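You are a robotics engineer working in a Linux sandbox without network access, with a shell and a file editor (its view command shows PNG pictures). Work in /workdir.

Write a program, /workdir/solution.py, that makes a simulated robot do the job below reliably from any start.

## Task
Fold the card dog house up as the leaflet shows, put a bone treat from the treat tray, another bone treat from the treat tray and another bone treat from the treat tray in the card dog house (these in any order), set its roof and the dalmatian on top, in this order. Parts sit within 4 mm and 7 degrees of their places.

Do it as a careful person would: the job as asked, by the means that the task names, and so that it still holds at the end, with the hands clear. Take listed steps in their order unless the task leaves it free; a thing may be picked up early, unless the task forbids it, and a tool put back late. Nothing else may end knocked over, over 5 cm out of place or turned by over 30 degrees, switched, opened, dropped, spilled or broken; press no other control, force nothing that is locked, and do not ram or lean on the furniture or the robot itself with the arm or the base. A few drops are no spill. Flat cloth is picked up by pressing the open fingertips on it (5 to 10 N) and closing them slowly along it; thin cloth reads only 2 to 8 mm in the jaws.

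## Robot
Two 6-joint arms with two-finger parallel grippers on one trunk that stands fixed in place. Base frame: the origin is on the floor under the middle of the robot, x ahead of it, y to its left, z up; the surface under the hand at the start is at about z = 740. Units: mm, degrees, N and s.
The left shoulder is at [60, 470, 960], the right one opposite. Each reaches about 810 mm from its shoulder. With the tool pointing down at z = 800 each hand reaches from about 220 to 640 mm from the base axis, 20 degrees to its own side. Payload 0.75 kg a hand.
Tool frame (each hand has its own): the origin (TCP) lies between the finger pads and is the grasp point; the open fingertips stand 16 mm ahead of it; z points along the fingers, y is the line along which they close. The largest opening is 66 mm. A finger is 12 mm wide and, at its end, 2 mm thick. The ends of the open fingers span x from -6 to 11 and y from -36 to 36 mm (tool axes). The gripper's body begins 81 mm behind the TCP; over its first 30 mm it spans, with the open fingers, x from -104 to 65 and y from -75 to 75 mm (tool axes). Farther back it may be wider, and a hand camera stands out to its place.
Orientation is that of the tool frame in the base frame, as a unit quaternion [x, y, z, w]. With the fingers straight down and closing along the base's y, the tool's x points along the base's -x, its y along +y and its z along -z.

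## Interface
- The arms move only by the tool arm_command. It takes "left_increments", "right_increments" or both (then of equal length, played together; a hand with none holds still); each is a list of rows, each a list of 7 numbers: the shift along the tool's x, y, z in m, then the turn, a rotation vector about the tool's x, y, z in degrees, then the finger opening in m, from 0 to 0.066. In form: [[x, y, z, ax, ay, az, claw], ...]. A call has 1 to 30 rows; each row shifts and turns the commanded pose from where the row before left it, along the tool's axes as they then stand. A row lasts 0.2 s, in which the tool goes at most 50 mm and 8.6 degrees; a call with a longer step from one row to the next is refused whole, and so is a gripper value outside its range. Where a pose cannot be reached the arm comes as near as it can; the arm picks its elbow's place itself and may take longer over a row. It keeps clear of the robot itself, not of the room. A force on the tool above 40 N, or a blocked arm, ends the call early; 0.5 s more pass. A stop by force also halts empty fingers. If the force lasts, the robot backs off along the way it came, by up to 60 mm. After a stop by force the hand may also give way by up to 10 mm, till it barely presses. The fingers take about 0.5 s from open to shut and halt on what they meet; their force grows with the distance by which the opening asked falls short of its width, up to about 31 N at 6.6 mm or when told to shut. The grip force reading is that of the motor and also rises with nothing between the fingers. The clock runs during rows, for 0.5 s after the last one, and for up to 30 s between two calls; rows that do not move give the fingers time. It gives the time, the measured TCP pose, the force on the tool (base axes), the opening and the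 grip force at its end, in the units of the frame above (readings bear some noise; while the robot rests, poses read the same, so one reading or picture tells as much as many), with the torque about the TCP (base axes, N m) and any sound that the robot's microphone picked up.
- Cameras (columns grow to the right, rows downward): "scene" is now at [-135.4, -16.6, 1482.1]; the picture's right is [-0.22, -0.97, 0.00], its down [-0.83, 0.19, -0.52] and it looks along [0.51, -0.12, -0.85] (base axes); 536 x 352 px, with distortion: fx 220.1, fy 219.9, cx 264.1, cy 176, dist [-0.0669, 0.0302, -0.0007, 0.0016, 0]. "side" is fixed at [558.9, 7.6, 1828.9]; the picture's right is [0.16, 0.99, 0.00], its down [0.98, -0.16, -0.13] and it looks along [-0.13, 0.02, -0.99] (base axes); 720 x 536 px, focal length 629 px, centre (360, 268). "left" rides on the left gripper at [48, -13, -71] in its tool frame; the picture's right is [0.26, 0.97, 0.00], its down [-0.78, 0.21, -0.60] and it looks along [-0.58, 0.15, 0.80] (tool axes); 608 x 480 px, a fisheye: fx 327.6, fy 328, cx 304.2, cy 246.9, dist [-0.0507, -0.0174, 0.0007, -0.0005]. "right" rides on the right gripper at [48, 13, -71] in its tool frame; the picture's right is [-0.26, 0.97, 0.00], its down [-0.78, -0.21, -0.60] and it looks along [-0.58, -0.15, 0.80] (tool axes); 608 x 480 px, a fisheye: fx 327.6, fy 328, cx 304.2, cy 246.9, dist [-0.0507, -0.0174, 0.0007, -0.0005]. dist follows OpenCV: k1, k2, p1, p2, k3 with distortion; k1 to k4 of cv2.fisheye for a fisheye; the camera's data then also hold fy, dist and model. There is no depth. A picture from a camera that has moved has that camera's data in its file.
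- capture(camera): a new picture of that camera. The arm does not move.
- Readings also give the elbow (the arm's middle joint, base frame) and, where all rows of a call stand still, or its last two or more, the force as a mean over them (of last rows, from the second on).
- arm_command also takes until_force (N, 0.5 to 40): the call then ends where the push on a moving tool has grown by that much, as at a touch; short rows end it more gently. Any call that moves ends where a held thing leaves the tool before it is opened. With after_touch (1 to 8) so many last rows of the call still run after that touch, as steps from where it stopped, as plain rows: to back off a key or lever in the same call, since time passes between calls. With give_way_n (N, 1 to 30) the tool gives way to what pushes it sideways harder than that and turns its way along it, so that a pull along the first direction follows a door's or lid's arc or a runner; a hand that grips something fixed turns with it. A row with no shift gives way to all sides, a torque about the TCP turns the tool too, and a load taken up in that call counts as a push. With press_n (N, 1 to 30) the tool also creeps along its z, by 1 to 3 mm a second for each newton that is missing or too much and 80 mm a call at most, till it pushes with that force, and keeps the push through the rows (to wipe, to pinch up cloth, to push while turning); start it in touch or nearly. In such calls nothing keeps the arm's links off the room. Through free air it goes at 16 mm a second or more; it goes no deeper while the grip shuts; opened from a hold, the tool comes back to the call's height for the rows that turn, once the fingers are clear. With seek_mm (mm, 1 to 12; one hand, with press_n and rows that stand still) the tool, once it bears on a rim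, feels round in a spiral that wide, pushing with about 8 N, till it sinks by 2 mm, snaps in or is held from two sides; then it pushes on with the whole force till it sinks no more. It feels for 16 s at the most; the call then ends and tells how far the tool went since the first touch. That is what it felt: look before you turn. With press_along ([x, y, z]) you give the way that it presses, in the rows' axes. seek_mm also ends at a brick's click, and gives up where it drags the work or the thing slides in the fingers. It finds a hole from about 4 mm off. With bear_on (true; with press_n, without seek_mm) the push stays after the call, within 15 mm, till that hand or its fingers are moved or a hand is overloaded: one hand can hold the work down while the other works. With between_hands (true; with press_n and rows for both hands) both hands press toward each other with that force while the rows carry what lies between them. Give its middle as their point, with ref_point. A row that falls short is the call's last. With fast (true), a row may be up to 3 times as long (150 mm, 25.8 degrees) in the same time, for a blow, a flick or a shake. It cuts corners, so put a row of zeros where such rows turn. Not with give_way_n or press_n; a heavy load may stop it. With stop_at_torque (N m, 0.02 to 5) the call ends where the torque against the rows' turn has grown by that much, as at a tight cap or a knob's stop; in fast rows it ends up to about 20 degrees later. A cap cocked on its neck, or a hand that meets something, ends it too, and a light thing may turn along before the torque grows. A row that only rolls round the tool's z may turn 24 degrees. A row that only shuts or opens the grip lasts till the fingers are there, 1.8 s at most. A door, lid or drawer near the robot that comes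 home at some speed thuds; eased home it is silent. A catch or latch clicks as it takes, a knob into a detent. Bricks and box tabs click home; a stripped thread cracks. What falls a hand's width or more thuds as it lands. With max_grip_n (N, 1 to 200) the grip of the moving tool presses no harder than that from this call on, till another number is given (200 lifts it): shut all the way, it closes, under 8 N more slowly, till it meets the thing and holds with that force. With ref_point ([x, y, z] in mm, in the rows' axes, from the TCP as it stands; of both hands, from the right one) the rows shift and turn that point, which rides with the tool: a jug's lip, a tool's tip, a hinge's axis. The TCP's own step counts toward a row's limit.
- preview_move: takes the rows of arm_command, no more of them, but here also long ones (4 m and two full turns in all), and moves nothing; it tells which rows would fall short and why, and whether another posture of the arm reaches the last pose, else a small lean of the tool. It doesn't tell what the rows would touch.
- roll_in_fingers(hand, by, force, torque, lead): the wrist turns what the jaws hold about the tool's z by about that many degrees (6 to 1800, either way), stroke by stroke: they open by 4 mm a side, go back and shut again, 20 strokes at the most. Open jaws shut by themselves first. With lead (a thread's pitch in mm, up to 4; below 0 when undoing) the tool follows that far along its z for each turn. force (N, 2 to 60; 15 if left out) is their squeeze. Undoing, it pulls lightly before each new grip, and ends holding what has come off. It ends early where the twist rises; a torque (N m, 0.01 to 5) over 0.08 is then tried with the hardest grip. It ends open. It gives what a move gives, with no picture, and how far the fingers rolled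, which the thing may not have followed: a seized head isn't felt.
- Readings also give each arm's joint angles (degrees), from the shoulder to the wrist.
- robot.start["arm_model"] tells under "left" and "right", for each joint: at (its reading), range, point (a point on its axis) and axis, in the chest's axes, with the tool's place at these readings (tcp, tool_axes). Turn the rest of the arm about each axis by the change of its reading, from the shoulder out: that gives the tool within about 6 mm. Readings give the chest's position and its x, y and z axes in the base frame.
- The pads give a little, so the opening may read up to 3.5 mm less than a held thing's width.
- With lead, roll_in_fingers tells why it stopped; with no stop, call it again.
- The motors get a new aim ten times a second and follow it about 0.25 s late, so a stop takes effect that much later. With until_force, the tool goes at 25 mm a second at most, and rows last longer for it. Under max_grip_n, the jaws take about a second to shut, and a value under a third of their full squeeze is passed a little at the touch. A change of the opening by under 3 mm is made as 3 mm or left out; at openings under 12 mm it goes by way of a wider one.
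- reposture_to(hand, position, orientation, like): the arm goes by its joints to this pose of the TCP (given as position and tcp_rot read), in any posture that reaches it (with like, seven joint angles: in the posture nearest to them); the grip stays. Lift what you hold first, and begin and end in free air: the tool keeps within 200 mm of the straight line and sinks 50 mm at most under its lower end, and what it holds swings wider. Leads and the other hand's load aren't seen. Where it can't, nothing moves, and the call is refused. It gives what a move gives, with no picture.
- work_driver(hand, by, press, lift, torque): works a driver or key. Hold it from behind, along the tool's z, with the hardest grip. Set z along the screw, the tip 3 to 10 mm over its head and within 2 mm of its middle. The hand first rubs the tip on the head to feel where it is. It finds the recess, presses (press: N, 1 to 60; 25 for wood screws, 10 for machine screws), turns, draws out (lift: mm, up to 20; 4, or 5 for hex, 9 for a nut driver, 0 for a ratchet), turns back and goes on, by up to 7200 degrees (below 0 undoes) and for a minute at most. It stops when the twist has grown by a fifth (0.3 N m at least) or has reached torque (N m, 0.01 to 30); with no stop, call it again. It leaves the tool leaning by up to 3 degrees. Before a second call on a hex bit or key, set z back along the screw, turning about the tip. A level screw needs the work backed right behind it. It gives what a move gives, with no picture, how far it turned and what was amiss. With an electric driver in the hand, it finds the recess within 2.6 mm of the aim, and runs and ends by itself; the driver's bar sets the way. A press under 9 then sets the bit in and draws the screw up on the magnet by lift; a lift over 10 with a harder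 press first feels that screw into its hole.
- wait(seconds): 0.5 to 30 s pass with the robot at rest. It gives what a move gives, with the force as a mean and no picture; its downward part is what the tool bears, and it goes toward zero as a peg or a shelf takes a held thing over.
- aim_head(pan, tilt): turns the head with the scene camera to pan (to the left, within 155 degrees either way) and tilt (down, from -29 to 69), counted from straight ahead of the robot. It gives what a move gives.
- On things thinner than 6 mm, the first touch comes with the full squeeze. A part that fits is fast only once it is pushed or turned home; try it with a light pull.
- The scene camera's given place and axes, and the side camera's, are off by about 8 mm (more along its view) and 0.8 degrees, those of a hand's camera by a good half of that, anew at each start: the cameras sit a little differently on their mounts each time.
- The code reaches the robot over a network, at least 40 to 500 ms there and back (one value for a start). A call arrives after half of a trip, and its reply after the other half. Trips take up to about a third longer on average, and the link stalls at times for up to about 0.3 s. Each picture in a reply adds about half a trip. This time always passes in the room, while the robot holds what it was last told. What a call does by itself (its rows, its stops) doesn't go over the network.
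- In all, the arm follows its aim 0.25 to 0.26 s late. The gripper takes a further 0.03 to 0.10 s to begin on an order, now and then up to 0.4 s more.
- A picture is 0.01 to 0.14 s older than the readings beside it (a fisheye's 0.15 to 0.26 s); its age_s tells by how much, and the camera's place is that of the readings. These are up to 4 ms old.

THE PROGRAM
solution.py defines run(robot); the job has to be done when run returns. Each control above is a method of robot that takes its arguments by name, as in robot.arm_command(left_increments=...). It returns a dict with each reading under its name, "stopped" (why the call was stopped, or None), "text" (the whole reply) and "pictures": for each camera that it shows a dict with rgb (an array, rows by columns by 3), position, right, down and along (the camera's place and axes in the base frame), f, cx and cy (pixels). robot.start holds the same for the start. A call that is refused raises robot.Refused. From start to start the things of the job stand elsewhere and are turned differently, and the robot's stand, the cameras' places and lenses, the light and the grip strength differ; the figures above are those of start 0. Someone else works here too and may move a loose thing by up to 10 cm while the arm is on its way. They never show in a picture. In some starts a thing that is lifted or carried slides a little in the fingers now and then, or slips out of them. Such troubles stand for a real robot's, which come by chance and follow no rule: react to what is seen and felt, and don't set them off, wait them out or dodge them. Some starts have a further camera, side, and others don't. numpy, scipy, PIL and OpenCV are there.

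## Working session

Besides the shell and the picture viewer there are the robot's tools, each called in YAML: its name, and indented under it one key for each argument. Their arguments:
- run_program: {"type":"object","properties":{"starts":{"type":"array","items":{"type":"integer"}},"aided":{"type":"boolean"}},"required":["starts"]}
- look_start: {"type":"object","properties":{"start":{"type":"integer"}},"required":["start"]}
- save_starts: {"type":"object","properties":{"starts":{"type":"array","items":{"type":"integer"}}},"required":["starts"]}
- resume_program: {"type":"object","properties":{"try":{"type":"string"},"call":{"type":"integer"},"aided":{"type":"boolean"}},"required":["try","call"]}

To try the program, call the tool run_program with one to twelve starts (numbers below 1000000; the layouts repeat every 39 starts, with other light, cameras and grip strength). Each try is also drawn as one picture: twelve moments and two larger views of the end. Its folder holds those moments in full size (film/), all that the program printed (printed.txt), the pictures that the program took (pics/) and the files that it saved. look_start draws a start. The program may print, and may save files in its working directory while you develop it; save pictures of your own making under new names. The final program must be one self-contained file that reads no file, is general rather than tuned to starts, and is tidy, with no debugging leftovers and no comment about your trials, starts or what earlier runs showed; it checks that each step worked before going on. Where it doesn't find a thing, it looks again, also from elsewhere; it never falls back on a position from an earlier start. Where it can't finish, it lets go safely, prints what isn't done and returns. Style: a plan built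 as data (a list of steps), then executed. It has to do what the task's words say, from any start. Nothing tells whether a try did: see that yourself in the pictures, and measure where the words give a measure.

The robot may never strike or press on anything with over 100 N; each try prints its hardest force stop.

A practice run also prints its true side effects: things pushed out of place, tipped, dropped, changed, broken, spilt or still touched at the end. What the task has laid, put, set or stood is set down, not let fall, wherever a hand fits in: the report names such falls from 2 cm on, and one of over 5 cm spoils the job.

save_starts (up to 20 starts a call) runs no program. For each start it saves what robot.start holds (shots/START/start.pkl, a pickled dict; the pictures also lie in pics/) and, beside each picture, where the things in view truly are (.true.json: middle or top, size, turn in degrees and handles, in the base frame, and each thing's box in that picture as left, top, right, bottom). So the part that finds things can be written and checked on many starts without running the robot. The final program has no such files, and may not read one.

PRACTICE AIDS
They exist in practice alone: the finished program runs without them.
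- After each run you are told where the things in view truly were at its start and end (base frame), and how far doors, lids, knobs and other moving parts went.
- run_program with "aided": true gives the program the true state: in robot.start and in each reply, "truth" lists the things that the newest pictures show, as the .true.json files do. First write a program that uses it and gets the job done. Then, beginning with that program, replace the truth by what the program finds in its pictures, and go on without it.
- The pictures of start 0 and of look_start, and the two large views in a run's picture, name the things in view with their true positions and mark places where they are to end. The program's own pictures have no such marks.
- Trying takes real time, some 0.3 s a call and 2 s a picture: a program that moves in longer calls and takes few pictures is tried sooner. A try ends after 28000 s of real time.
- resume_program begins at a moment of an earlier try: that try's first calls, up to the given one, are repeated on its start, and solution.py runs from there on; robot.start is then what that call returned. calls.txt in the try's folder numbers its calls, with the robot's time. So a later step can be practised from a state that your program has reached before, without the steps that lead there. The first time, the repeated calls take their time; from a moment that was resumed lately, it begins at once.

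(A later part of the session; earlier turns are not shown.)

resume_program:
  try: "015_start6"
  call: 59
  aided: true

```text
start 6: the program crashed; ended at 379 s after 69 calls; force stops 0; side effects: none; picture: runs/017_start6/film.png
truly, at the start (base frame, mm): card dog house middle [345.0, 31.0, 741.0], turned 165.0 degrees; bone treat middle [438.0, 262.0, 753.0], turned -100.0 degrees; card dog house inside top [344.0, 27.0, 742.0], turned 165.0 degrees; bone treat middle [322.0, 306.0, 753.0], turned -114.0 degrees; bone treat middle [380.0, 284.0, 753.0], turned -107.0 degrees; red dog house roof middle [438.0, -321.0, 792.0], turned -23.0 degrees; stamped dalmatian middle [289.0, -365.0, 804.0], turned -99.0 degrees; card dog house back gable middle [319.0, -63.0, 741.0], turned to -0.0 degrees (shut 90.0, open 0.0); treat tray middle [380.0, 284.0, 746.0], turned -107.0 degrees; card dog house left back ear middle [413.0, -71.0, 741.0], turned to 0.0 degrees (shut 90.0, open 0.0); card dog house front gable middle [371.0, 125.0, 741.0], turned to -0.0 degrees (shut 90.0, open 0.0); card dog house right front ear middle [277.0, 134.0, 741.0], turned to 0.0 degrees (shut 90.0, open 0.0); card dog house right back ear middle [234.0, -22.0, 741.0], turned to 0.0 degrees (shut 90.0, open 0.0); card dog house left front ear middle [456.0, 84.0, 741.0], turned to -0.0 degrees (shut 90.0, open 0.0); card dog house left outer wall middle [439.0, 5.0, 741.0], turned to 0.0 degrees (shut 90.0, open 0.0); card dog house left wall top middle [466.0, -2.0, 741.0], turned to -0.0 degrees (shut 90.0, open 0.0)
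truly, at the end (base frame, mm): card dog house middle [391.0, -20.0, 741.0], turned 81.0 degrees; bone treat middle [438.0, 262.0, 753.0], turned -100.0 degrees; card dog house inside top [387.0, -19.0, 742.0], turned 81.0 degrees; bone treat middle [322.0, 306.0, 753.0], turned -114.0 degrees; bone treat middle [380.0, 284.0, 753.0], turned -107.0 degrees; red dog house roof middle [454.0, -347.0, 792.0], turned -26.0 degrees; stamped dalmatian middle [289.0, -365.0, 804.0], turned -99.0 degrees; treat tray middle [380.0, 284.0, 746.0], turned -107.0 degrees; card dog house left inner wall middle [366.0, -171.0, 742.0], turned to 0.8 degrees (shut 90.0, open 0.0); roof holder middle [366.0, -377.0, 754.0], turned -99.0 degrees; card dog house left wall top middle [371.0, -144.0, 741.0], turned to 0.8 degrees (shut 90.0, open 0.0); card dog house left front ear middle [440.0, -122.0, 764.0], turned to -0.7 degrees (shut 90.0, open 0.0); card dog house left back ear middle [300.0, -99.0, 754.0], turned to 0.9 degrees (shut 90.0, open 0.0); card dog house left outer wall middle [375.0, -116.0, 741.0], turned to 0.1 degrees (shut 90.0, open 0.0); card dog house right inner wall middle [415.0, 131.0, 742.0], turned to -0.0 degrees (shut 90.0, open 0.0); card dog house right back ear middle [330.0, 84.0, 754.0], turned to 0.9 degrees (shut 90.0, open 0.0)
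truly, parts that move: card dog house back gable turns from 90 (shut) to 0 (open) degrees: -0 at the start, -0 to 60.2 on the way, 31 at the end; card dog house left back ear turns from 90 (shut) to 0 (open) degrees: 0 at the start, 0 to 1 on the way, 0.9 at the end; card dog house front gable turns from 90 (shut) to 0 (open) degrees: -0 at the start, -0 to 122 on the way, 69.9 at the end; card dog house right front ear turns from 90 (shut) to 0 (open) degrees: 0 at the start, -0.7 to 0 on the way, -0.6 at the end; card dog house right back ear turns from 90 (shut) to 0 (open) degrees: 0 at the start, 0 to 0.9 on the way, 0.9 at the end; card dog house left front ear turns from 90 (shut) to 0 (open) degrees: -0 at the start, -0.7 to -0 on the way, -0.7 at the end; card dog house left outer wall turns from 90 (shut) to 0 (open) degrees: 0 at the start, 0 to 1.9 on the way, 0.1 at the end; card dog house left wall top turns from 90 (shut) to 0 (open) degrees: -0 at the start, -0 to 1.1 on the way, 0.8 at the end
  carry left 0.9500000000000001 [ 40. -15. 196.]
  #70 carried [383.   15.7 350.2] | g- 79 | (391, 19, 741, -11.0, 0)
  carry right 1.0 [-6. -4. 11.]
  #79 carried [385.  15.   0.] | g- 78 | (385, 15, 741, -1.0, 0)
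  stop r tip [-0.9 56.8  0.2] err [-0.9  1.1  0.2] F [ 3.  5. 15.] w 0.0
   l tip [  0.5 162.7   5.1] err [ 0.5 -0.7  0.1] F [0. 0. 1.] w 50.0
  down l tip [ -0.2 163.4  -1. ] err [-0.1  1.1  0.5] F [-4.  3.  8.] w 50.3
  in l tip [ -2.8 155.   -0.6] err [-2.8 -4.3  0.4] F [-1. 13.  6.] w 52.5
  top l tip [-6.8 92.7 86.8] err [-6.8  1.2 -9.2] F [-4.  5.  1.] w 50.3
  #101 lifted | g- 89, g+ 56 | (386, 18, 748, 0.0, 7)
  #104 released | g- 81, g+ 27 | (389, 34, 741, -2.0, 0)
  #109 pushed | g- 120, g+ 60, o- 1, o+ 1 | (411, 6, 764, -23.0, 25)
  #112 back | g- 88, g+ 32, e-- -1, e+- -1 | (400, 14, 741, -8.0, 0)
  #119  | g- 70, g+ 32, e-- -1, e-+ 1, o- 1, t- 1, i- 1 | (387, -187, 755, 21.0, 14)
  carry right 0.8500000000000001 [ -2. 202.  69.]
  #128 carried [385.3 -15.3  79.7] | g- 70, g+ 32, e-- -1, e-+ 1, e++ 1, t- 1, i- 1 | (391, -20, 741, 81.0, 0)
Traceback (most recent call last):
  File "solution.py", line 811, in run
    try: trial(b)
         ~~~~~^^^
  File "solution.py", line 955, in trial
    carry(b,[385,15,90])
    ~~~~~^^^^^^^^^^^^^^^
  File "solution.py", line 896, in carry
    _,h,P,k,dd=best; print('  carry',h,k,dd)
    ^^^^^^^^^^
TypeError: cannot unpack non-iterable NoneType object
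```

```bash
cd /workdir; ls; ls src dev runs; wc -l src/*.py dev/*.py; cat dev/mk.sh
```

```text
__pycache__
dev
pics
runs
shots
solution.py
src
start0
v
dev:
an.py
an2.py
base0.py
bot.py
cam.py
e2.py
e3.py
e4.py
e5.py
e6.py
e7.py
e8.py
exp.py
fing.py
fit.py
geo.py
kin.py
lab.py
mk.sh
mont.py
prim.py
rect.py
t.py
table.py
tl.py
top.py
top2.py
truth.py

runs:
003_start1
004_start0
005_start30
006_start30
007_start30
008_start2
008_start25
008_start30
009_start30
010_start30
011_start30
012_start14
013_start14
014_start6
015_start6
016_start6
017_start6

src:
a_geom.py
b_camera.py
c_arm.py
d_house.py
e_see.py
  155 src/a_geom.py
  165 src/b_camera.py
  248 src/c_arm.py
   87 src/d_house.py
   88 src/e_see.py
   46 dev/an.py
   20 dev/an2.py
   38 dev/base0.py
   45 dev/bot.py
   43 dev/cam.py
   17 dev/e2.py
   15 dev/e3.py
   27 dev/e4.py
   18 dev/e5.py
   23 dev/e6.py
   12 dev/e7.py
   16 dev/e8.py
   44 dev/exp.py
   35 dev/fing.py
   98 dev/fit.py
   14 dev/geo.py
   33 dev/kin.py
   69 dev/lab.py
   11 dev/mont.py
  130 dev/prim.py
   10 dev/rect.py
   17 dev/t.py
   12 dev/table.py
    3 dev/tl.py
   13 dev/top.py
   14 dev/top2.py
    8 dev/truth.py
 1574 total
#!/bin/bash
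# mk.sh [-s state] files...
cd /workdir; S=""; if [ "$1" = "-s" ]; then S=$(cat $2); shift 2; fi
(cat src/[a-e]_*.py; echo "STATE='$S'"; cat dev/lab.py "$@") > solution.py; python3 -m py_compile solution.py
```

```bash
cd /workdir; cat src/a_geom.py src/b_camera.py src/c_arm.py
```

```text
"""Folds the card dog house, fills it with three treats, and sets its roof and the dalmatian on top."""
import copy

import cv2
import numpy as np
from scipy.ndimage import gaussian_filter1d
from scipy.optimize import least_squares
from scipy.spatial.transform import Rotation

# ---------------------------------------------------------------- geometry (mm, degrees)

TABLE = 740.0
UP = np.array([0.0, 0.0, 1.0])


def vec(*values):
    return np.array(values, float)


def unit(v):
    v = np.asarray(v, float)
    return v / (np.linalg.norm(v, axis=-1, keepdims=True) + 1e-12)


def sin(a):
    return np.sin(np.radians(a))


def cos(a):
    return np.cos(np.radians(a))


def atan2(y, x):
    return np.degrees(np.arctan2(y, x))


def wrap(a, period=360.0):
    return (a + period / 2) % period - period / 2


def rx(a):
    c, s = cos(a), sin(a)
    return np.array([[1, 0, 0], [0, c, -s], [0, s, c]])


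def ry(a):
    c, s = cos(a), sin(a)
    return np.array([[c, 0, s], [0, 1, 0], [-s, 0, c]])


def rz(a):
    c, s = cos(a), sin(a)
    return np.array([[c, -s, 0], [s, c, 0], [0, 0, 1]])


def rot(rotvec):
    return cv2.Rodrigues(np.radians(np.asarray(rotvec, float)))[0]


def rotvec(R):
    return Rotation.from_matrix(R).as_rotvec(degrees=True)


def aim(z, x):
    """The axes with this z, and with x as near to the given direction as may be."""
    z = unit(z)
    x = unit(np.asarray(x, float) - z * np.dot(x, z))
    return np.column_stack([x, np.cross(z, x), z])


class Frame:
    """A rigid pose: origin p and axes R."""

    def __init__(self, p=(0, 0, 0), R=np.eye(3)):
        self.p, self.R = np.array(p, float), np.array(R, float)

    def __matmul__(self, other):
        return Frame(self.p + self.R @ other.p, self.R @ other.R)

    def __call__(self, points):
        return np.asarray(points, float) @ self.R.T + self.p

    def inv(self):
        return Frame(-self.R.T @ self.p, self.R.T)

    def shifted(self, d):
        return Frame(self.p + d, self.R)

    def nudged(self, six):
        """Shifted by the first three numbers and turned about its origin by the last three."""
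        return Frame(self.p + six[:3], rot(six[3:]) @ self.R)

    def towards(self, other, share):
        return Frame(self.p + share * (other.p - self.p), self.R @ rot(share * rotvec(self.R.T @ other.R)))


def hinged(point, R):
    """The motion that turns by R about a point."""
    return Frame(np.asarray(point, float) - R @ point, R)


# ---------------------------------------------------------------- arm kinematics

SIDE = {"left": 1, "right": -1}
UPPER_ARM, FOREARM, HAND, ELBOW_SET = 305.9, 300.0, 200.0, 11.23
JOINT_LOW = vec(-170, -100, 14, -170, 12, -170)
JOINT_HIGH = vec(170, 68, 170, 170, 122, 170)
REACH = 596.0


def shoulder(hand):
    return vec(60, 470 * SIDE[hand], 960)


def links(hand, q):
    """The frames at the elbow, at the wrist and at the TCP."""
    s = SIDE[hand]
    R = rz(-s * q[0]) @ ry(q[1])
    elbow = Frame(shoulder(hand) + R @ vec(59.55, 0, 300), R @ ry(q[2]))
    wrist = Frame(elbow([0, 0, FOREARM]), elbow.R @ rz(-s * q[3]) @ ry(q[4]))
    return elbow, wrist, Frame(wrist([0, 0, HAND]), wrist.R @ rz(-s * q[5]))


def forward(hand, q):
    return links(hand, q)[2]


def inverse(hand, pose):
    """The joint angles for a pose, and the distance from shoulder to wrist that it needs."""
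    s = SIDE[hand]
    w = pose.p - HAND * pose.R[:, 2] - shoulder(hand)
    reach = np.linalg.norm(w)
    d = min(reach, UPPER_ARM + FOREARM - 0.01)
    raised = np.degrees(np.arccos((UPPER_ARM ** 2 + d * d - FOREARM ** 2) / (2 * UPPER_ARM * d)))
    bent = 180 - np.degrees(np.arccos((UPPER_ARM ** 2 + FOREARM ** 2 - d * d) / (2 * UPPER_ARM * FOREARM)))
    azimuth = atan2(w[1], w[0])
    q1, q2 = np.degrees(np.arccos(w[2] / reach)) - raised - ELBOW_SET, bent + ELBOW_SET
    M = (rz(azimuth) @ ry(q1 + q2)).T @ pose.R
    pitch = np.degrees(np.arccos(np.clip(M[2, 2], -1, 1)))
    return vec(-s * azimuth, q1, q2, -s * atan2(M[1, 2], M[0, 2]), pitch, -s * atan2(M[2, 1], -M[2, 0])), reach


def joint_axes(hand, q):
    """Each joint's axis and a point on it."""
    s = SIDE[hand]
    elbow, wrist, _ = links(hand, q)
    axes = [-s * UP, elbow.R[:, 1], elbow.R[:, 1], -s * elbow.R[:, 2], wrist.R[:, 1], -s * wrist.R[:, 2]]
    return np.array(axes), np.array([shoulder(hand)] * 2 + [elbow.p] + [wrist.p] * 3)


def levers(hand, q, point):
    """The way that a point of the tool goes per radian of each joint."""
    axes, origins = joint_axes(hand, q)
    return np.cross(axes, point - origins)


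# ---------------------------------------------------------------- cameras

class Camera:
    """A picture with its lens and its pose (x right, y down, z along the view)."""

    def __init__(self, picture):
        u, _, vt = np.linalg.svd(np.array([picture["right"], picture["down"], picture["along"]], float).T)
        self.pose = Frame(picture["position"], u @ vt)
        self.f = vec(picture["f"], picture.get("fy", picture["f"]))
        self.centre = vec(picture["cx"], picture["cy"])
        self.fisheye = picture.get("model") == "fisheye"
        self.k = np.array(picture.get("dist", [0] * 5), float)
        self.rgb = np.asarray(picture["rgb"])
        self.cache = {}

    def at(self, pose):
        other = copy.copy(self)
        other.pose = pose
        return other

    def project(self, points):
        Q = (np.asarray(points, float) - self.pose.p) @ self.pose.R
        k = self.k
        if self.fisheye:
            r = np.hypot(Q[..., 0], Q[..., 1]) + 1e-9
            t = np.minimum(np.arctan2(r, Q[..., 2]), 1.45)
            t2 = t * t
            ab = Q[..., :2] * (t * (1 + t2 * (k[0] + t2 * (k[1] + t2 * (k[2] + t2 * k[3])))) / r)[..., None]
        else:
            ab = self._distort(np.clip(Q[..., :2] / np.maximum(Q[..., 2:], 1e-3), -2, 2))
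        return ab * self.f + self.centre

    def _distort(self, ab):
        k, a, b = self.k, ab[..., 0], ab[..., 1]
        r2 = a * a + b * b
        d = 1 + r2 * (k[0] + r2 * (k[1] + r2 * k[4]))
        return np.stack([a * d + 2 * k[2] * a * b + k[3] * (r2 + 2 * a * a),
                         b * d + k[2] * (r2 + 2 * b * b) + 2 * k[3] * a * b], -1)

    def rays(self, pixels):
        seen = (np.asarray(pixels, float) - self.centre) / self.f
        k = self.k
        if self.fisheye:
            r = np.linalg.norm(seen, axis=-1, keepdims=True) + 1e-9
            t = r.copy()
            for _ in range(8):
                t2 = t * t
                t = np.minimum(r / (1 + t2 * (k[0] + t2 * (k[1] + t2 * (k[2] + t2 * k[3])))), 1.5)
            local = np.concatenate([seen / r * np.sin(t), np.cos(t)], -1)
        else:
            ab = seen.copy()
            for _ in range(10):
                ab = ab + seen - self._distort(ab)
            local = unit(np.concatenate([ab, np.ones_like(ab[..., :1])], -1))
        return local @ self.pose.R.T

    def on_level(self, pixels, z):
        """Where the pixels' rays meet the level z."""
        rays = self.rays(pixels)
        return self.pose.p + rays * ((z - self.pose.p[2]) / np.minimum(rays[..., 2:], -1e-3))

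    def across(self, points, tangents, outward):
        """The pixels of edge points, and the picture's directions across the edges, pointing outward."""
        uv = self.project(points)
        t = self.project(points + 0.1 * tangents) - uv
        n = unit(np.stack([-t[:, 1], t[:, 0]], 1))
        flip = np.sum((self.project(points + 0.1 * outward) - uv) * n, 1) < 0
        return uv, np.where(flip[:, None], -n, n)

    def layer(self, name):
        """A smoothed channel of the picture, or the mask of a material."""
        if not self.cache:
            self.cache.update(materials(self.rgb))
        return self.cache[name]


def materials(rgb):
    smooth = cv2.GaussianBlur(rgb.astype(np.float32), (0, 0), 0.8)
    r, g, b = cv2.split(smooth)
    warm, yellow = (r - g) / (r + g + 8), (r - b) / (r + b + 8)
    masks = {"card": (warm > 0.015) & (warm < 0.2) & (yellow > 0.06) & (r > 55),
             "mat": (warm < -0.07) & (g > 35),
             "roof": (warm > 0.27) & (r > 45) & (g - b < 0.12 * r),
             "treat": (warm > 0.17) & (r > 45) & (g - b > 0.14 * r)}
    layers = {name: mask.astype(np.float32) for name, mask in masks.items()}
    return {"red": r, "green": g, "blue": b, "grey": smooth.mean(2), **layers}


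def sample(image, uv):
    flat = np.asarray(uv, np.float32).reshape(-1, 2)
    width = 4096
    padded = np.zeros((-(-max(len(flat), 1) // width) * width, 2), np.float32)
    padded[:len(flat)] = flat
    values = cv2.remap(image, padded.reshape(-1, width, 2), None, cv2.INTER_LINEAR)
    return values.reshape(len(padded), *image.shape[2:])[:len(flat)].reshape(uv.shape[:-1] + image.shape[2:])


def scan(uv, n, span):
    """Steps along short lines across edges, and the pixels at these steps."""
    steps = np.arange(-span, span + 0.01, 0.5)
    return steps, uv[:, None] + n[:, None] * steps[:, None]


def slope(image, lines):
    """The rise per pixel along scan lines."""
    return 2 * gaussian_filter1d(sample(image, lines), 1.5, axis=1, order=1, mode="nearest")


def summit(score, steps):
    """The place and height of each row's highest score."""
    i = np.clip(score.argmax(1), 1, len(steps) - 2)
    a, b, c = (score[np.arange(len(i)), i + k] for k in (-1, 0, 1))
    return steps[i] + 0.5 * np.clip(0.5 * (a - c) / np.minimum(a - 2 * b + c, -1e-9), -1, 1), b


# ---------------------------------------------------------------- hand cameras against the fingers

TIP = vec(2.6, 0, 15.6)


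def nominal_mount(hand):
    s = SIDE[hand]
    return Frame(vec(48, -13 * s, -71), aim(vec(-0.5765, 0.1527 * s, 0.8027), vec(0.256 * s, 0.9667, 0)))


def finger_outline(opening):
    """Points, tangents and outward directions of the fingers' outline as the hand's camera sees it."""
    points, outward = [], []
    for s in (1, -1):
        pad = opening / 2 - 0.34
        back, front, share = np.arange(2, 26, 1.5), np.arange(2, 44, 2.5), np.linspace(0.15, 0.85, 8)
        points += [np.stack([7.39 + 0.21 * back, s * (pad + 2.71 + 0.41 * back), TIP[2] - back], 1),
                   np.stack([-2.13 - 0.35 * front, s * (pad + 0.1 * front), TIP[2] - front], 1),
                   np.stack([-2.13 + 9.52 * share, s * pad + 0 * share, TIP[2] + 0 * share], 1)]
        outward += [np.tile(o, (len(p), 1)) for o, p in zip(([0.7, 0.7 * s, 0.3], [-1, 0, 0.3], [0, 0, 1]), points[-3:])]
    return np.vstack(points), np.vstack([np.gradient(p, axis=0) for p in points]), np.vstack(outward)


def find_mount(camera, hand, opening):
    """The camera's pose in the tool frame, and the share of the fingers' outline that bears it out."""
    nominal = nominal_mount(hand)
    points, tangents, outward = finger_outline(opening)
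    grey = camera.layer("grey")
    dark = np.log(np.minimum(cv2.GaussianBlur(grey, (0, 0), 1.3), 75) + 10)
    _, n = camera.at(nominal).across(points, tangents, outward)
    shift = np.zeros(3)
    for step, count in ((1.5, 9), (0.5, 3)):
        axis = step * np.arange(-count, count + 1)
        grid = shift + np.stack(np.meshgrid(axis, axis, axis), -1).reshape(-1, 3)
        uv = camera.at(nominal).project(points - grid[:, None])
        shift = grid[(sample(dark, uv + 3 * n) - sample(dark, uv - 3 * n)).sum(1).argmax()]
    six = np.r_[shift, 0, 0, 0]
    for span in (6, 3):
        uv, n = camera.at(nominal.nudged(six)).across(points, tangents, outward)
        steps, lines = scan(uv, n, span)
        offset, rise = summit(slope(grey, lines) / (1 + (sample(grey, lines - 3 * n[:, None]) / 55) ** 4), steps)
        seen = uv + n * offset[:, None]

        def misfit(x):
            gaps = np.sum((camera.at(nominal.nudged(x)).project(points) - seen) * n, 1)[rise > 5]
            return np.r_[gaps / 0.8, x[:3] / 8, x[3:] / 0.6]
        six = least_squares(misfit, six, loss="cauchy").x
    return nominal.nudged(six), np.sum(np.abs(misfit(six)[:-6]) < 1) / len(points)


# ---------------------------------------------------------------- what is known

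class Belief:
    """Named blocks of numbers with one joint covariance: the arms' errors and the things' poses."""

    def __init__(self):
        self.x, self.P, self.index = np.zeros(0), np.zeros((0, 0)), {}

    def __getitem__(self, name):
        return self.x[self.index[name]]

    def set(self, name, mean, sigma):
        n = len(mean)
        if name not in self.index:
            self.index[name] = np.arange(len(self.x), len(self.x) + n)
            self.x, self.P = np.r_[self.x, np.zeros(n)], np.pad(self.P, (0, n))
        i = self.index[name]
        self.x[i], self.P[i, :], self.P[:, i] = mean, 0, 0
        self.P[i, i] = np.square(sigma)

    def sigma(self, name):
        i = self.index[name]
        return np.sqrt(self.P[i, i])

    def loosen(self, name, sigma):
        i = self.index[name]
        self.P[i, i] += np.square(sigma)

    def fade(self, name, keep, sigma):
        """Lets a block drift back toward zero with the given spread."""
        i = self.index[name]
        self.x[i] *= keep
        self.P[i, :] *= keep
        self.P[:, i] *= keep
        self.loosen(name, np.sqrt(1 - keep ** 2) * np.asarray(sigma))

    def copy(self):
        return copy.deepcopy(self)

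    def adopt(self, other):
        self.x, self.P, self.index = other.x.copy(), other.P.copy(), dict(other.index)

    def refine(self, prior, names, misfit, soft=1.5, rounds=3):
        """Fits the named blocks to residuals (in units of their noise), starting from the present values."""
        i = np.concatenate([self.index[name] for name in names])
        stiffness = np.linalg.inv(prior.P[np.ix_(i, i)])
        for _ in range(rounds):
            r = misfit()
            J = np.empty((len(r), len(i)))
            for column, k in enumerate(i):
                self.x[k] += 0.01
                J[:, column] = (misfit() - r) / 0.01
                self.x[k] -= 0.01
            w = 1 / (1 + (r / soft) ** 2)
            H = J.T @ (J * w[:, None]) + stiffness
            self.x[i] -= np.linalg.solve(H, J.T @ (w * r) + stiffness @ (self.x[i] - prior.x[i]))
        gain = prior.P[:, i] @ stiffness
        self.x = prior.x + gain @ (self.x[i] - prior.x[i])
        P = prior.P - gain @ (prior.P[np.ix_(i, i)] - np.linalg.inv(H)) @ gain.T
        self.P = (P + P.T) / 2


# ---------------------------------------------------------------- one arm

STICTION = vec(0.13, 0.80, 0.36, 0.22, 0.22, 0.15)      # degrees by which each joint trails its command
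SOFTNESS = vec(1.33, 0.22, 0.25, 5.4, 1.5, 5.5)         # degrees per N m
ERROR_MEAN = vec(0, 0, 0, 0, 0, 0, 0.7, 0, 0, 0, 0.38, 0, 0, 0, 0)
ERROR_SIGMA = vec(0.7, 0.4, 0.4, 3, 3, 3, 0.3, 0.3, 1, 0.1, 0.15, 0.3, 5, 5, 3)
PLAY_SIGMA = vec(0.7, 0.7, 0.6, 0.2, 0.2, 0.2)


class Goal:
    """A true pose of the TCP, with the opening (None: as before) and a force to exert at the fingertips."""

    def __init__(self, pose, opening=None, push=(0, 0, 0)):
        self.pose, self.opening, self.push = pose, opening, np.array(push, float)


class Arm:
    """Turns true poses into commands, allowing for the readings' errors, for sag and for friction."""

    def __init__(self, hand, belief, reply):
        self.hand, self.belief = hand, belief
        self.blocks = [hand + " error", hand + " play"]
        belief.set(self.blocks[0], ERROR_MEAN, ERROR_SIGMA)
        belief.set(self.blocks[1], np.zeros(6), PLAY_SIGMA)
        self.mount = nominal_mount(hand)
        self.read(reply)
        self.command = self.reading
        self.opening = self.width
        self.trim = np.zeros(6)
        self.wanted, self.heading, self.push = self.q.copy(), np.zeros(6), np.zeros(3)
        self.looked_from = self.q.copy()

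    def read(self, reply):
        hand = self.hand
        self.reading = Frame(reply[hand + "_position"], Rotation.from_quat(reply[hand + "_tcp_rot"]).as_matrix())
        self.q = inverse(hand, self.reading)[0]
        self.force = np.array(reply[hand + "_ft_force"], float)
        self.width = float(reply[hand + "_gripper_width"])

    def true_pose(self, q, belief=None):
        error, play = ((belief or self.belief)[name] for name in self.blocks)
        pose = forward(self.hand, q + error[:6]) @ Frame(error[6:9], rot(error[9:12]))
        return pose.shifted(error[12:]).nudged(play)

    def joints_for(self, pose):
        error, play = (self.belief[name] for name in self.blocks)
        plain = pose.nudged(-play).shifted(-error[12:]) @ Frame(error[6:9], rot(error[9:12])).inv()
        q, reach = inverse(self.hand, plain)
        return q - error[:6], reach

    def margin(self, pose):
        """How far inside the arm's range a pose lies; below zero it is out of it."""
        q, reach = self.joints_for(pose)
        return min(np.min(q - JOINT_LOW), np.min(JOINT_HIGH - q), (REACH - reach) / 2)

    @property
    def pose(self):
        return self.true_pose(self.q)

    @property
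    def target(self):
        return self.true_pose(self.wanted)

    def lead(self, q, heading, push):
        """The angles by which the command has to lead the joints."""
        tip = forward(self.hand, q)(TIP)
        lever = levers(self.hand, q, tip) / 1000
        sag = vec(0, 0.55 - 1.9 * sin(q[1] + ELBOW_SET), 0, 4.5 * lever[3, 2], -0.7 + 2.5 * lever[4, 2], 0)
        return self.trim + sag + STICTION * heading + SOFTNESS * (lever @ push)

    def step(self, q, push, opening):
        """The rows that take the arm on to these joint angles."""
        change = q - self.wanted
        self.heading = np.where(np.abs(change) > 0.02, np.sign(change), self.heading)
        self.wanted, self.push, self.opening = q, push, opening
        return forward(self.hand, q + self.lead(q, self.heading, push))

    def learn(self, moved):
        """Corrects the lead by what the joints that moved in free air fell short."""
        self.trim += np.where(moved, 0.7, 0) * np.clip(self.wanted - self.q, -2, 2)


# ---------------------------------------------------------------- both arms

class Stopped(Exception):
    """A move was cut short."""


class Body:
    """The robot: moves, pictures and sounds."""

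    def __init__(self, robot):
        self.robot, self.reply, self.belief = robot, robot.start, Belief()
        self.arms = {hand: Arm(hand, self.belief, robot.start) for hand in SIDE}
        self.heard = ""

    def take(self, reply):
        self.reply = reply
        self.heard += str(reply.get("sound", ""))
        for arm in self.arms.values():
            arm.read(reply)
            if "commanded pose is now the measured" in reply["text"]:
                arm.command, arm.wanted, arm.push = arm.reading, arm.q.copy(), np.zeros(3)

    def picture(self, name):
        camera = Camera(self.robot.capture(camera=name)["pictures"][name])
        if name not in self.arms:
            return camera
        arm = self.arms[name]
        self.belief.fade(arm.blocks[1], 0.9 * np.exp(-np.abs(arm.q - arm.looked_from).sum() / 60), PLAY_SIGMA)
        arm.looked_from = arm.q.copy()
        return camera.at(arm.pose @ arm.mount)

    def play(self, tracks, **options):
        """Runs lists of (joint angles, push, opening), one a hand and all equally long, a row for each entry."""
        rows = {hand: [] for hand in tracks}
        for entries in zip(*tracks.values()):
            ends = {hand: self.arms[hand].step(*entry) for hand, entry in zip(tracks, entries)}
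            starts = {hand: self.arms[hand].command for hand in tracks}
            parts = max(max(np.linalg.norm(ends[h].p - starts[h].p) / 49,
                            np.linalg.norm(rotvec(starts[h].R.T @ ends[h].R)) / 8.5) for h in tracks)
            parts = max(1, int(np.ceil(parts)))
            for hand in tracks:
                arm = self.arms[hand]
                for k in range(parts):
                    pose = starts[hand].towards(ends[hand], (k + 1) / parts)
                    change, arm.command = arm.command.inv() @ pose, pose
                    rows[hand].append([*map(float, change.p / 1000), *map(float, rotvec(change.R)),
                                       float(np.clip(arm.opening, 0, 66)) / 1000])
        for first in range(0, len(rows[next(iter(rows))]), 30):
            self.take(self.robot.arm_command(**{h + "_increments": r[first:first + 30] for h, r in rows.items()}, **options))
            if self.reply["stopped"]:
                raise Stopped(self.reply["stopped"])

    def move(self, speed=25, turn=6, rest=0, free=False, options=None, **goals):
        """Takes the hands along straight lines through their goals, by at most speed and turn a row."""
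        goals = {hand: way if isinstance(way, list) else [way] for hand, way in goals.items()}
        goals = {hand: [g if isinstance(g, Goal) else Goal(g) for g in way] for hand, way in goals.items()}
        arms = [self.arms[hand] for hand in goals]
        before = {arm.hand: arm.q for arm in arms}
        last = {arm.hand: Goal(arm.target, arm.opening, arm.push) for arm in arms}
        tracks = {hand: [] for hand in goals}
        for stage in zip(*goals.values()):
            count = max(max(np.linalg.norm(g.pose.p - last[h].pose.p) / speed, np.linalg.norm(g.push - last[h].push) / 6,
                            np.linalg.norm(rotvec(g.pose.R.T @ last[h].pose.R)) / turn) for h, g in zip(goals, stage))
            count = max(1, int(np.ceil(count)))
            for arm, goal in zip(arms, stage):
                start = last[arm.hand]
                opening = start.opening if goal.opening is None else goal.opening
                for share in np.arange(1, count + 1) / count:
                    q, reach = arm.joints_for(start.pose.towards(goal.pose, share))
                    if reach > REACH + 8 or np.any(q < JOINT_LOW - 4) or np.any(q > JOINT_HIGH + 4):
                        raise Stopped(f"out of the {arm.hand} arm's range")
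                    tracks[arm.hand].append((q, start.push + share * (goal.push - start.push), opening))
                last[arm.hand] = Goal(goal.pose, opening, goal.push)
        self.play({hand: track + track[-1:] * rest for hand, track in tracks.items()}, **(options or {}))
        if free:
            for arm in arms:
                arm.learn(np.abs(arm.q - before[arm.hand]) > 0.15)

    def swing(self, hand, pose, opening=None):
        """Takes a hand to a pose by its joints, slowing toward the end."""
        arm = self.arms[hand]
        before, start, end = arm.q, arm.wanted, arm.joints_for(pose)[0]
        way = np.linalg.norm(pose.p - arm.target.p)
        count = int(max(np.max(np.abs(end - start) / vec(4, 4, 5, 7, 6, 8)), way / 38)) + 2
        shares = np.r_[np.arange(1, count) / (count - 0.6), 1]
        opening = arm.opening if opening is None else opening
        self.play({hand: [(start + share * (end - start), np.zeros(3), opening) for share in shares]})
        arm.learn(np.abs(arm.q - before) > 0.15)

    def settle(self, hand, pose, tolerance=0.7, tries=4):
        """Brings a free hand to a pose, joint by joint, and leaves the joints in the middle of their slack."""
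        arm = self.arms[hand]
        q = arm.joints_for(pose)[0]
        for _ in range(tries):
            if np.linalg.norm(arm.pose(TIP) - pose(TIP)) < tolerance:
                break
            before, short = arm.q, q - arm.q
            matters = np.abs(short) * np.linalg.norm(levers(hand, q, pose(TIP)), axis=1).clip(100) / 57.3 > tolerance / 3
            arm.wanted, arm.heading = q, np.where(matters, np.sign(short), 0)
            self.play({hand: [(q, np.zeros(3), arm.opening)] * 2})
            arm.learn(matters | (np.abs(arm.q - before) > 0.15))
        return np.linalg.norm(arm.pose(TIP) - pose(TIP))
```

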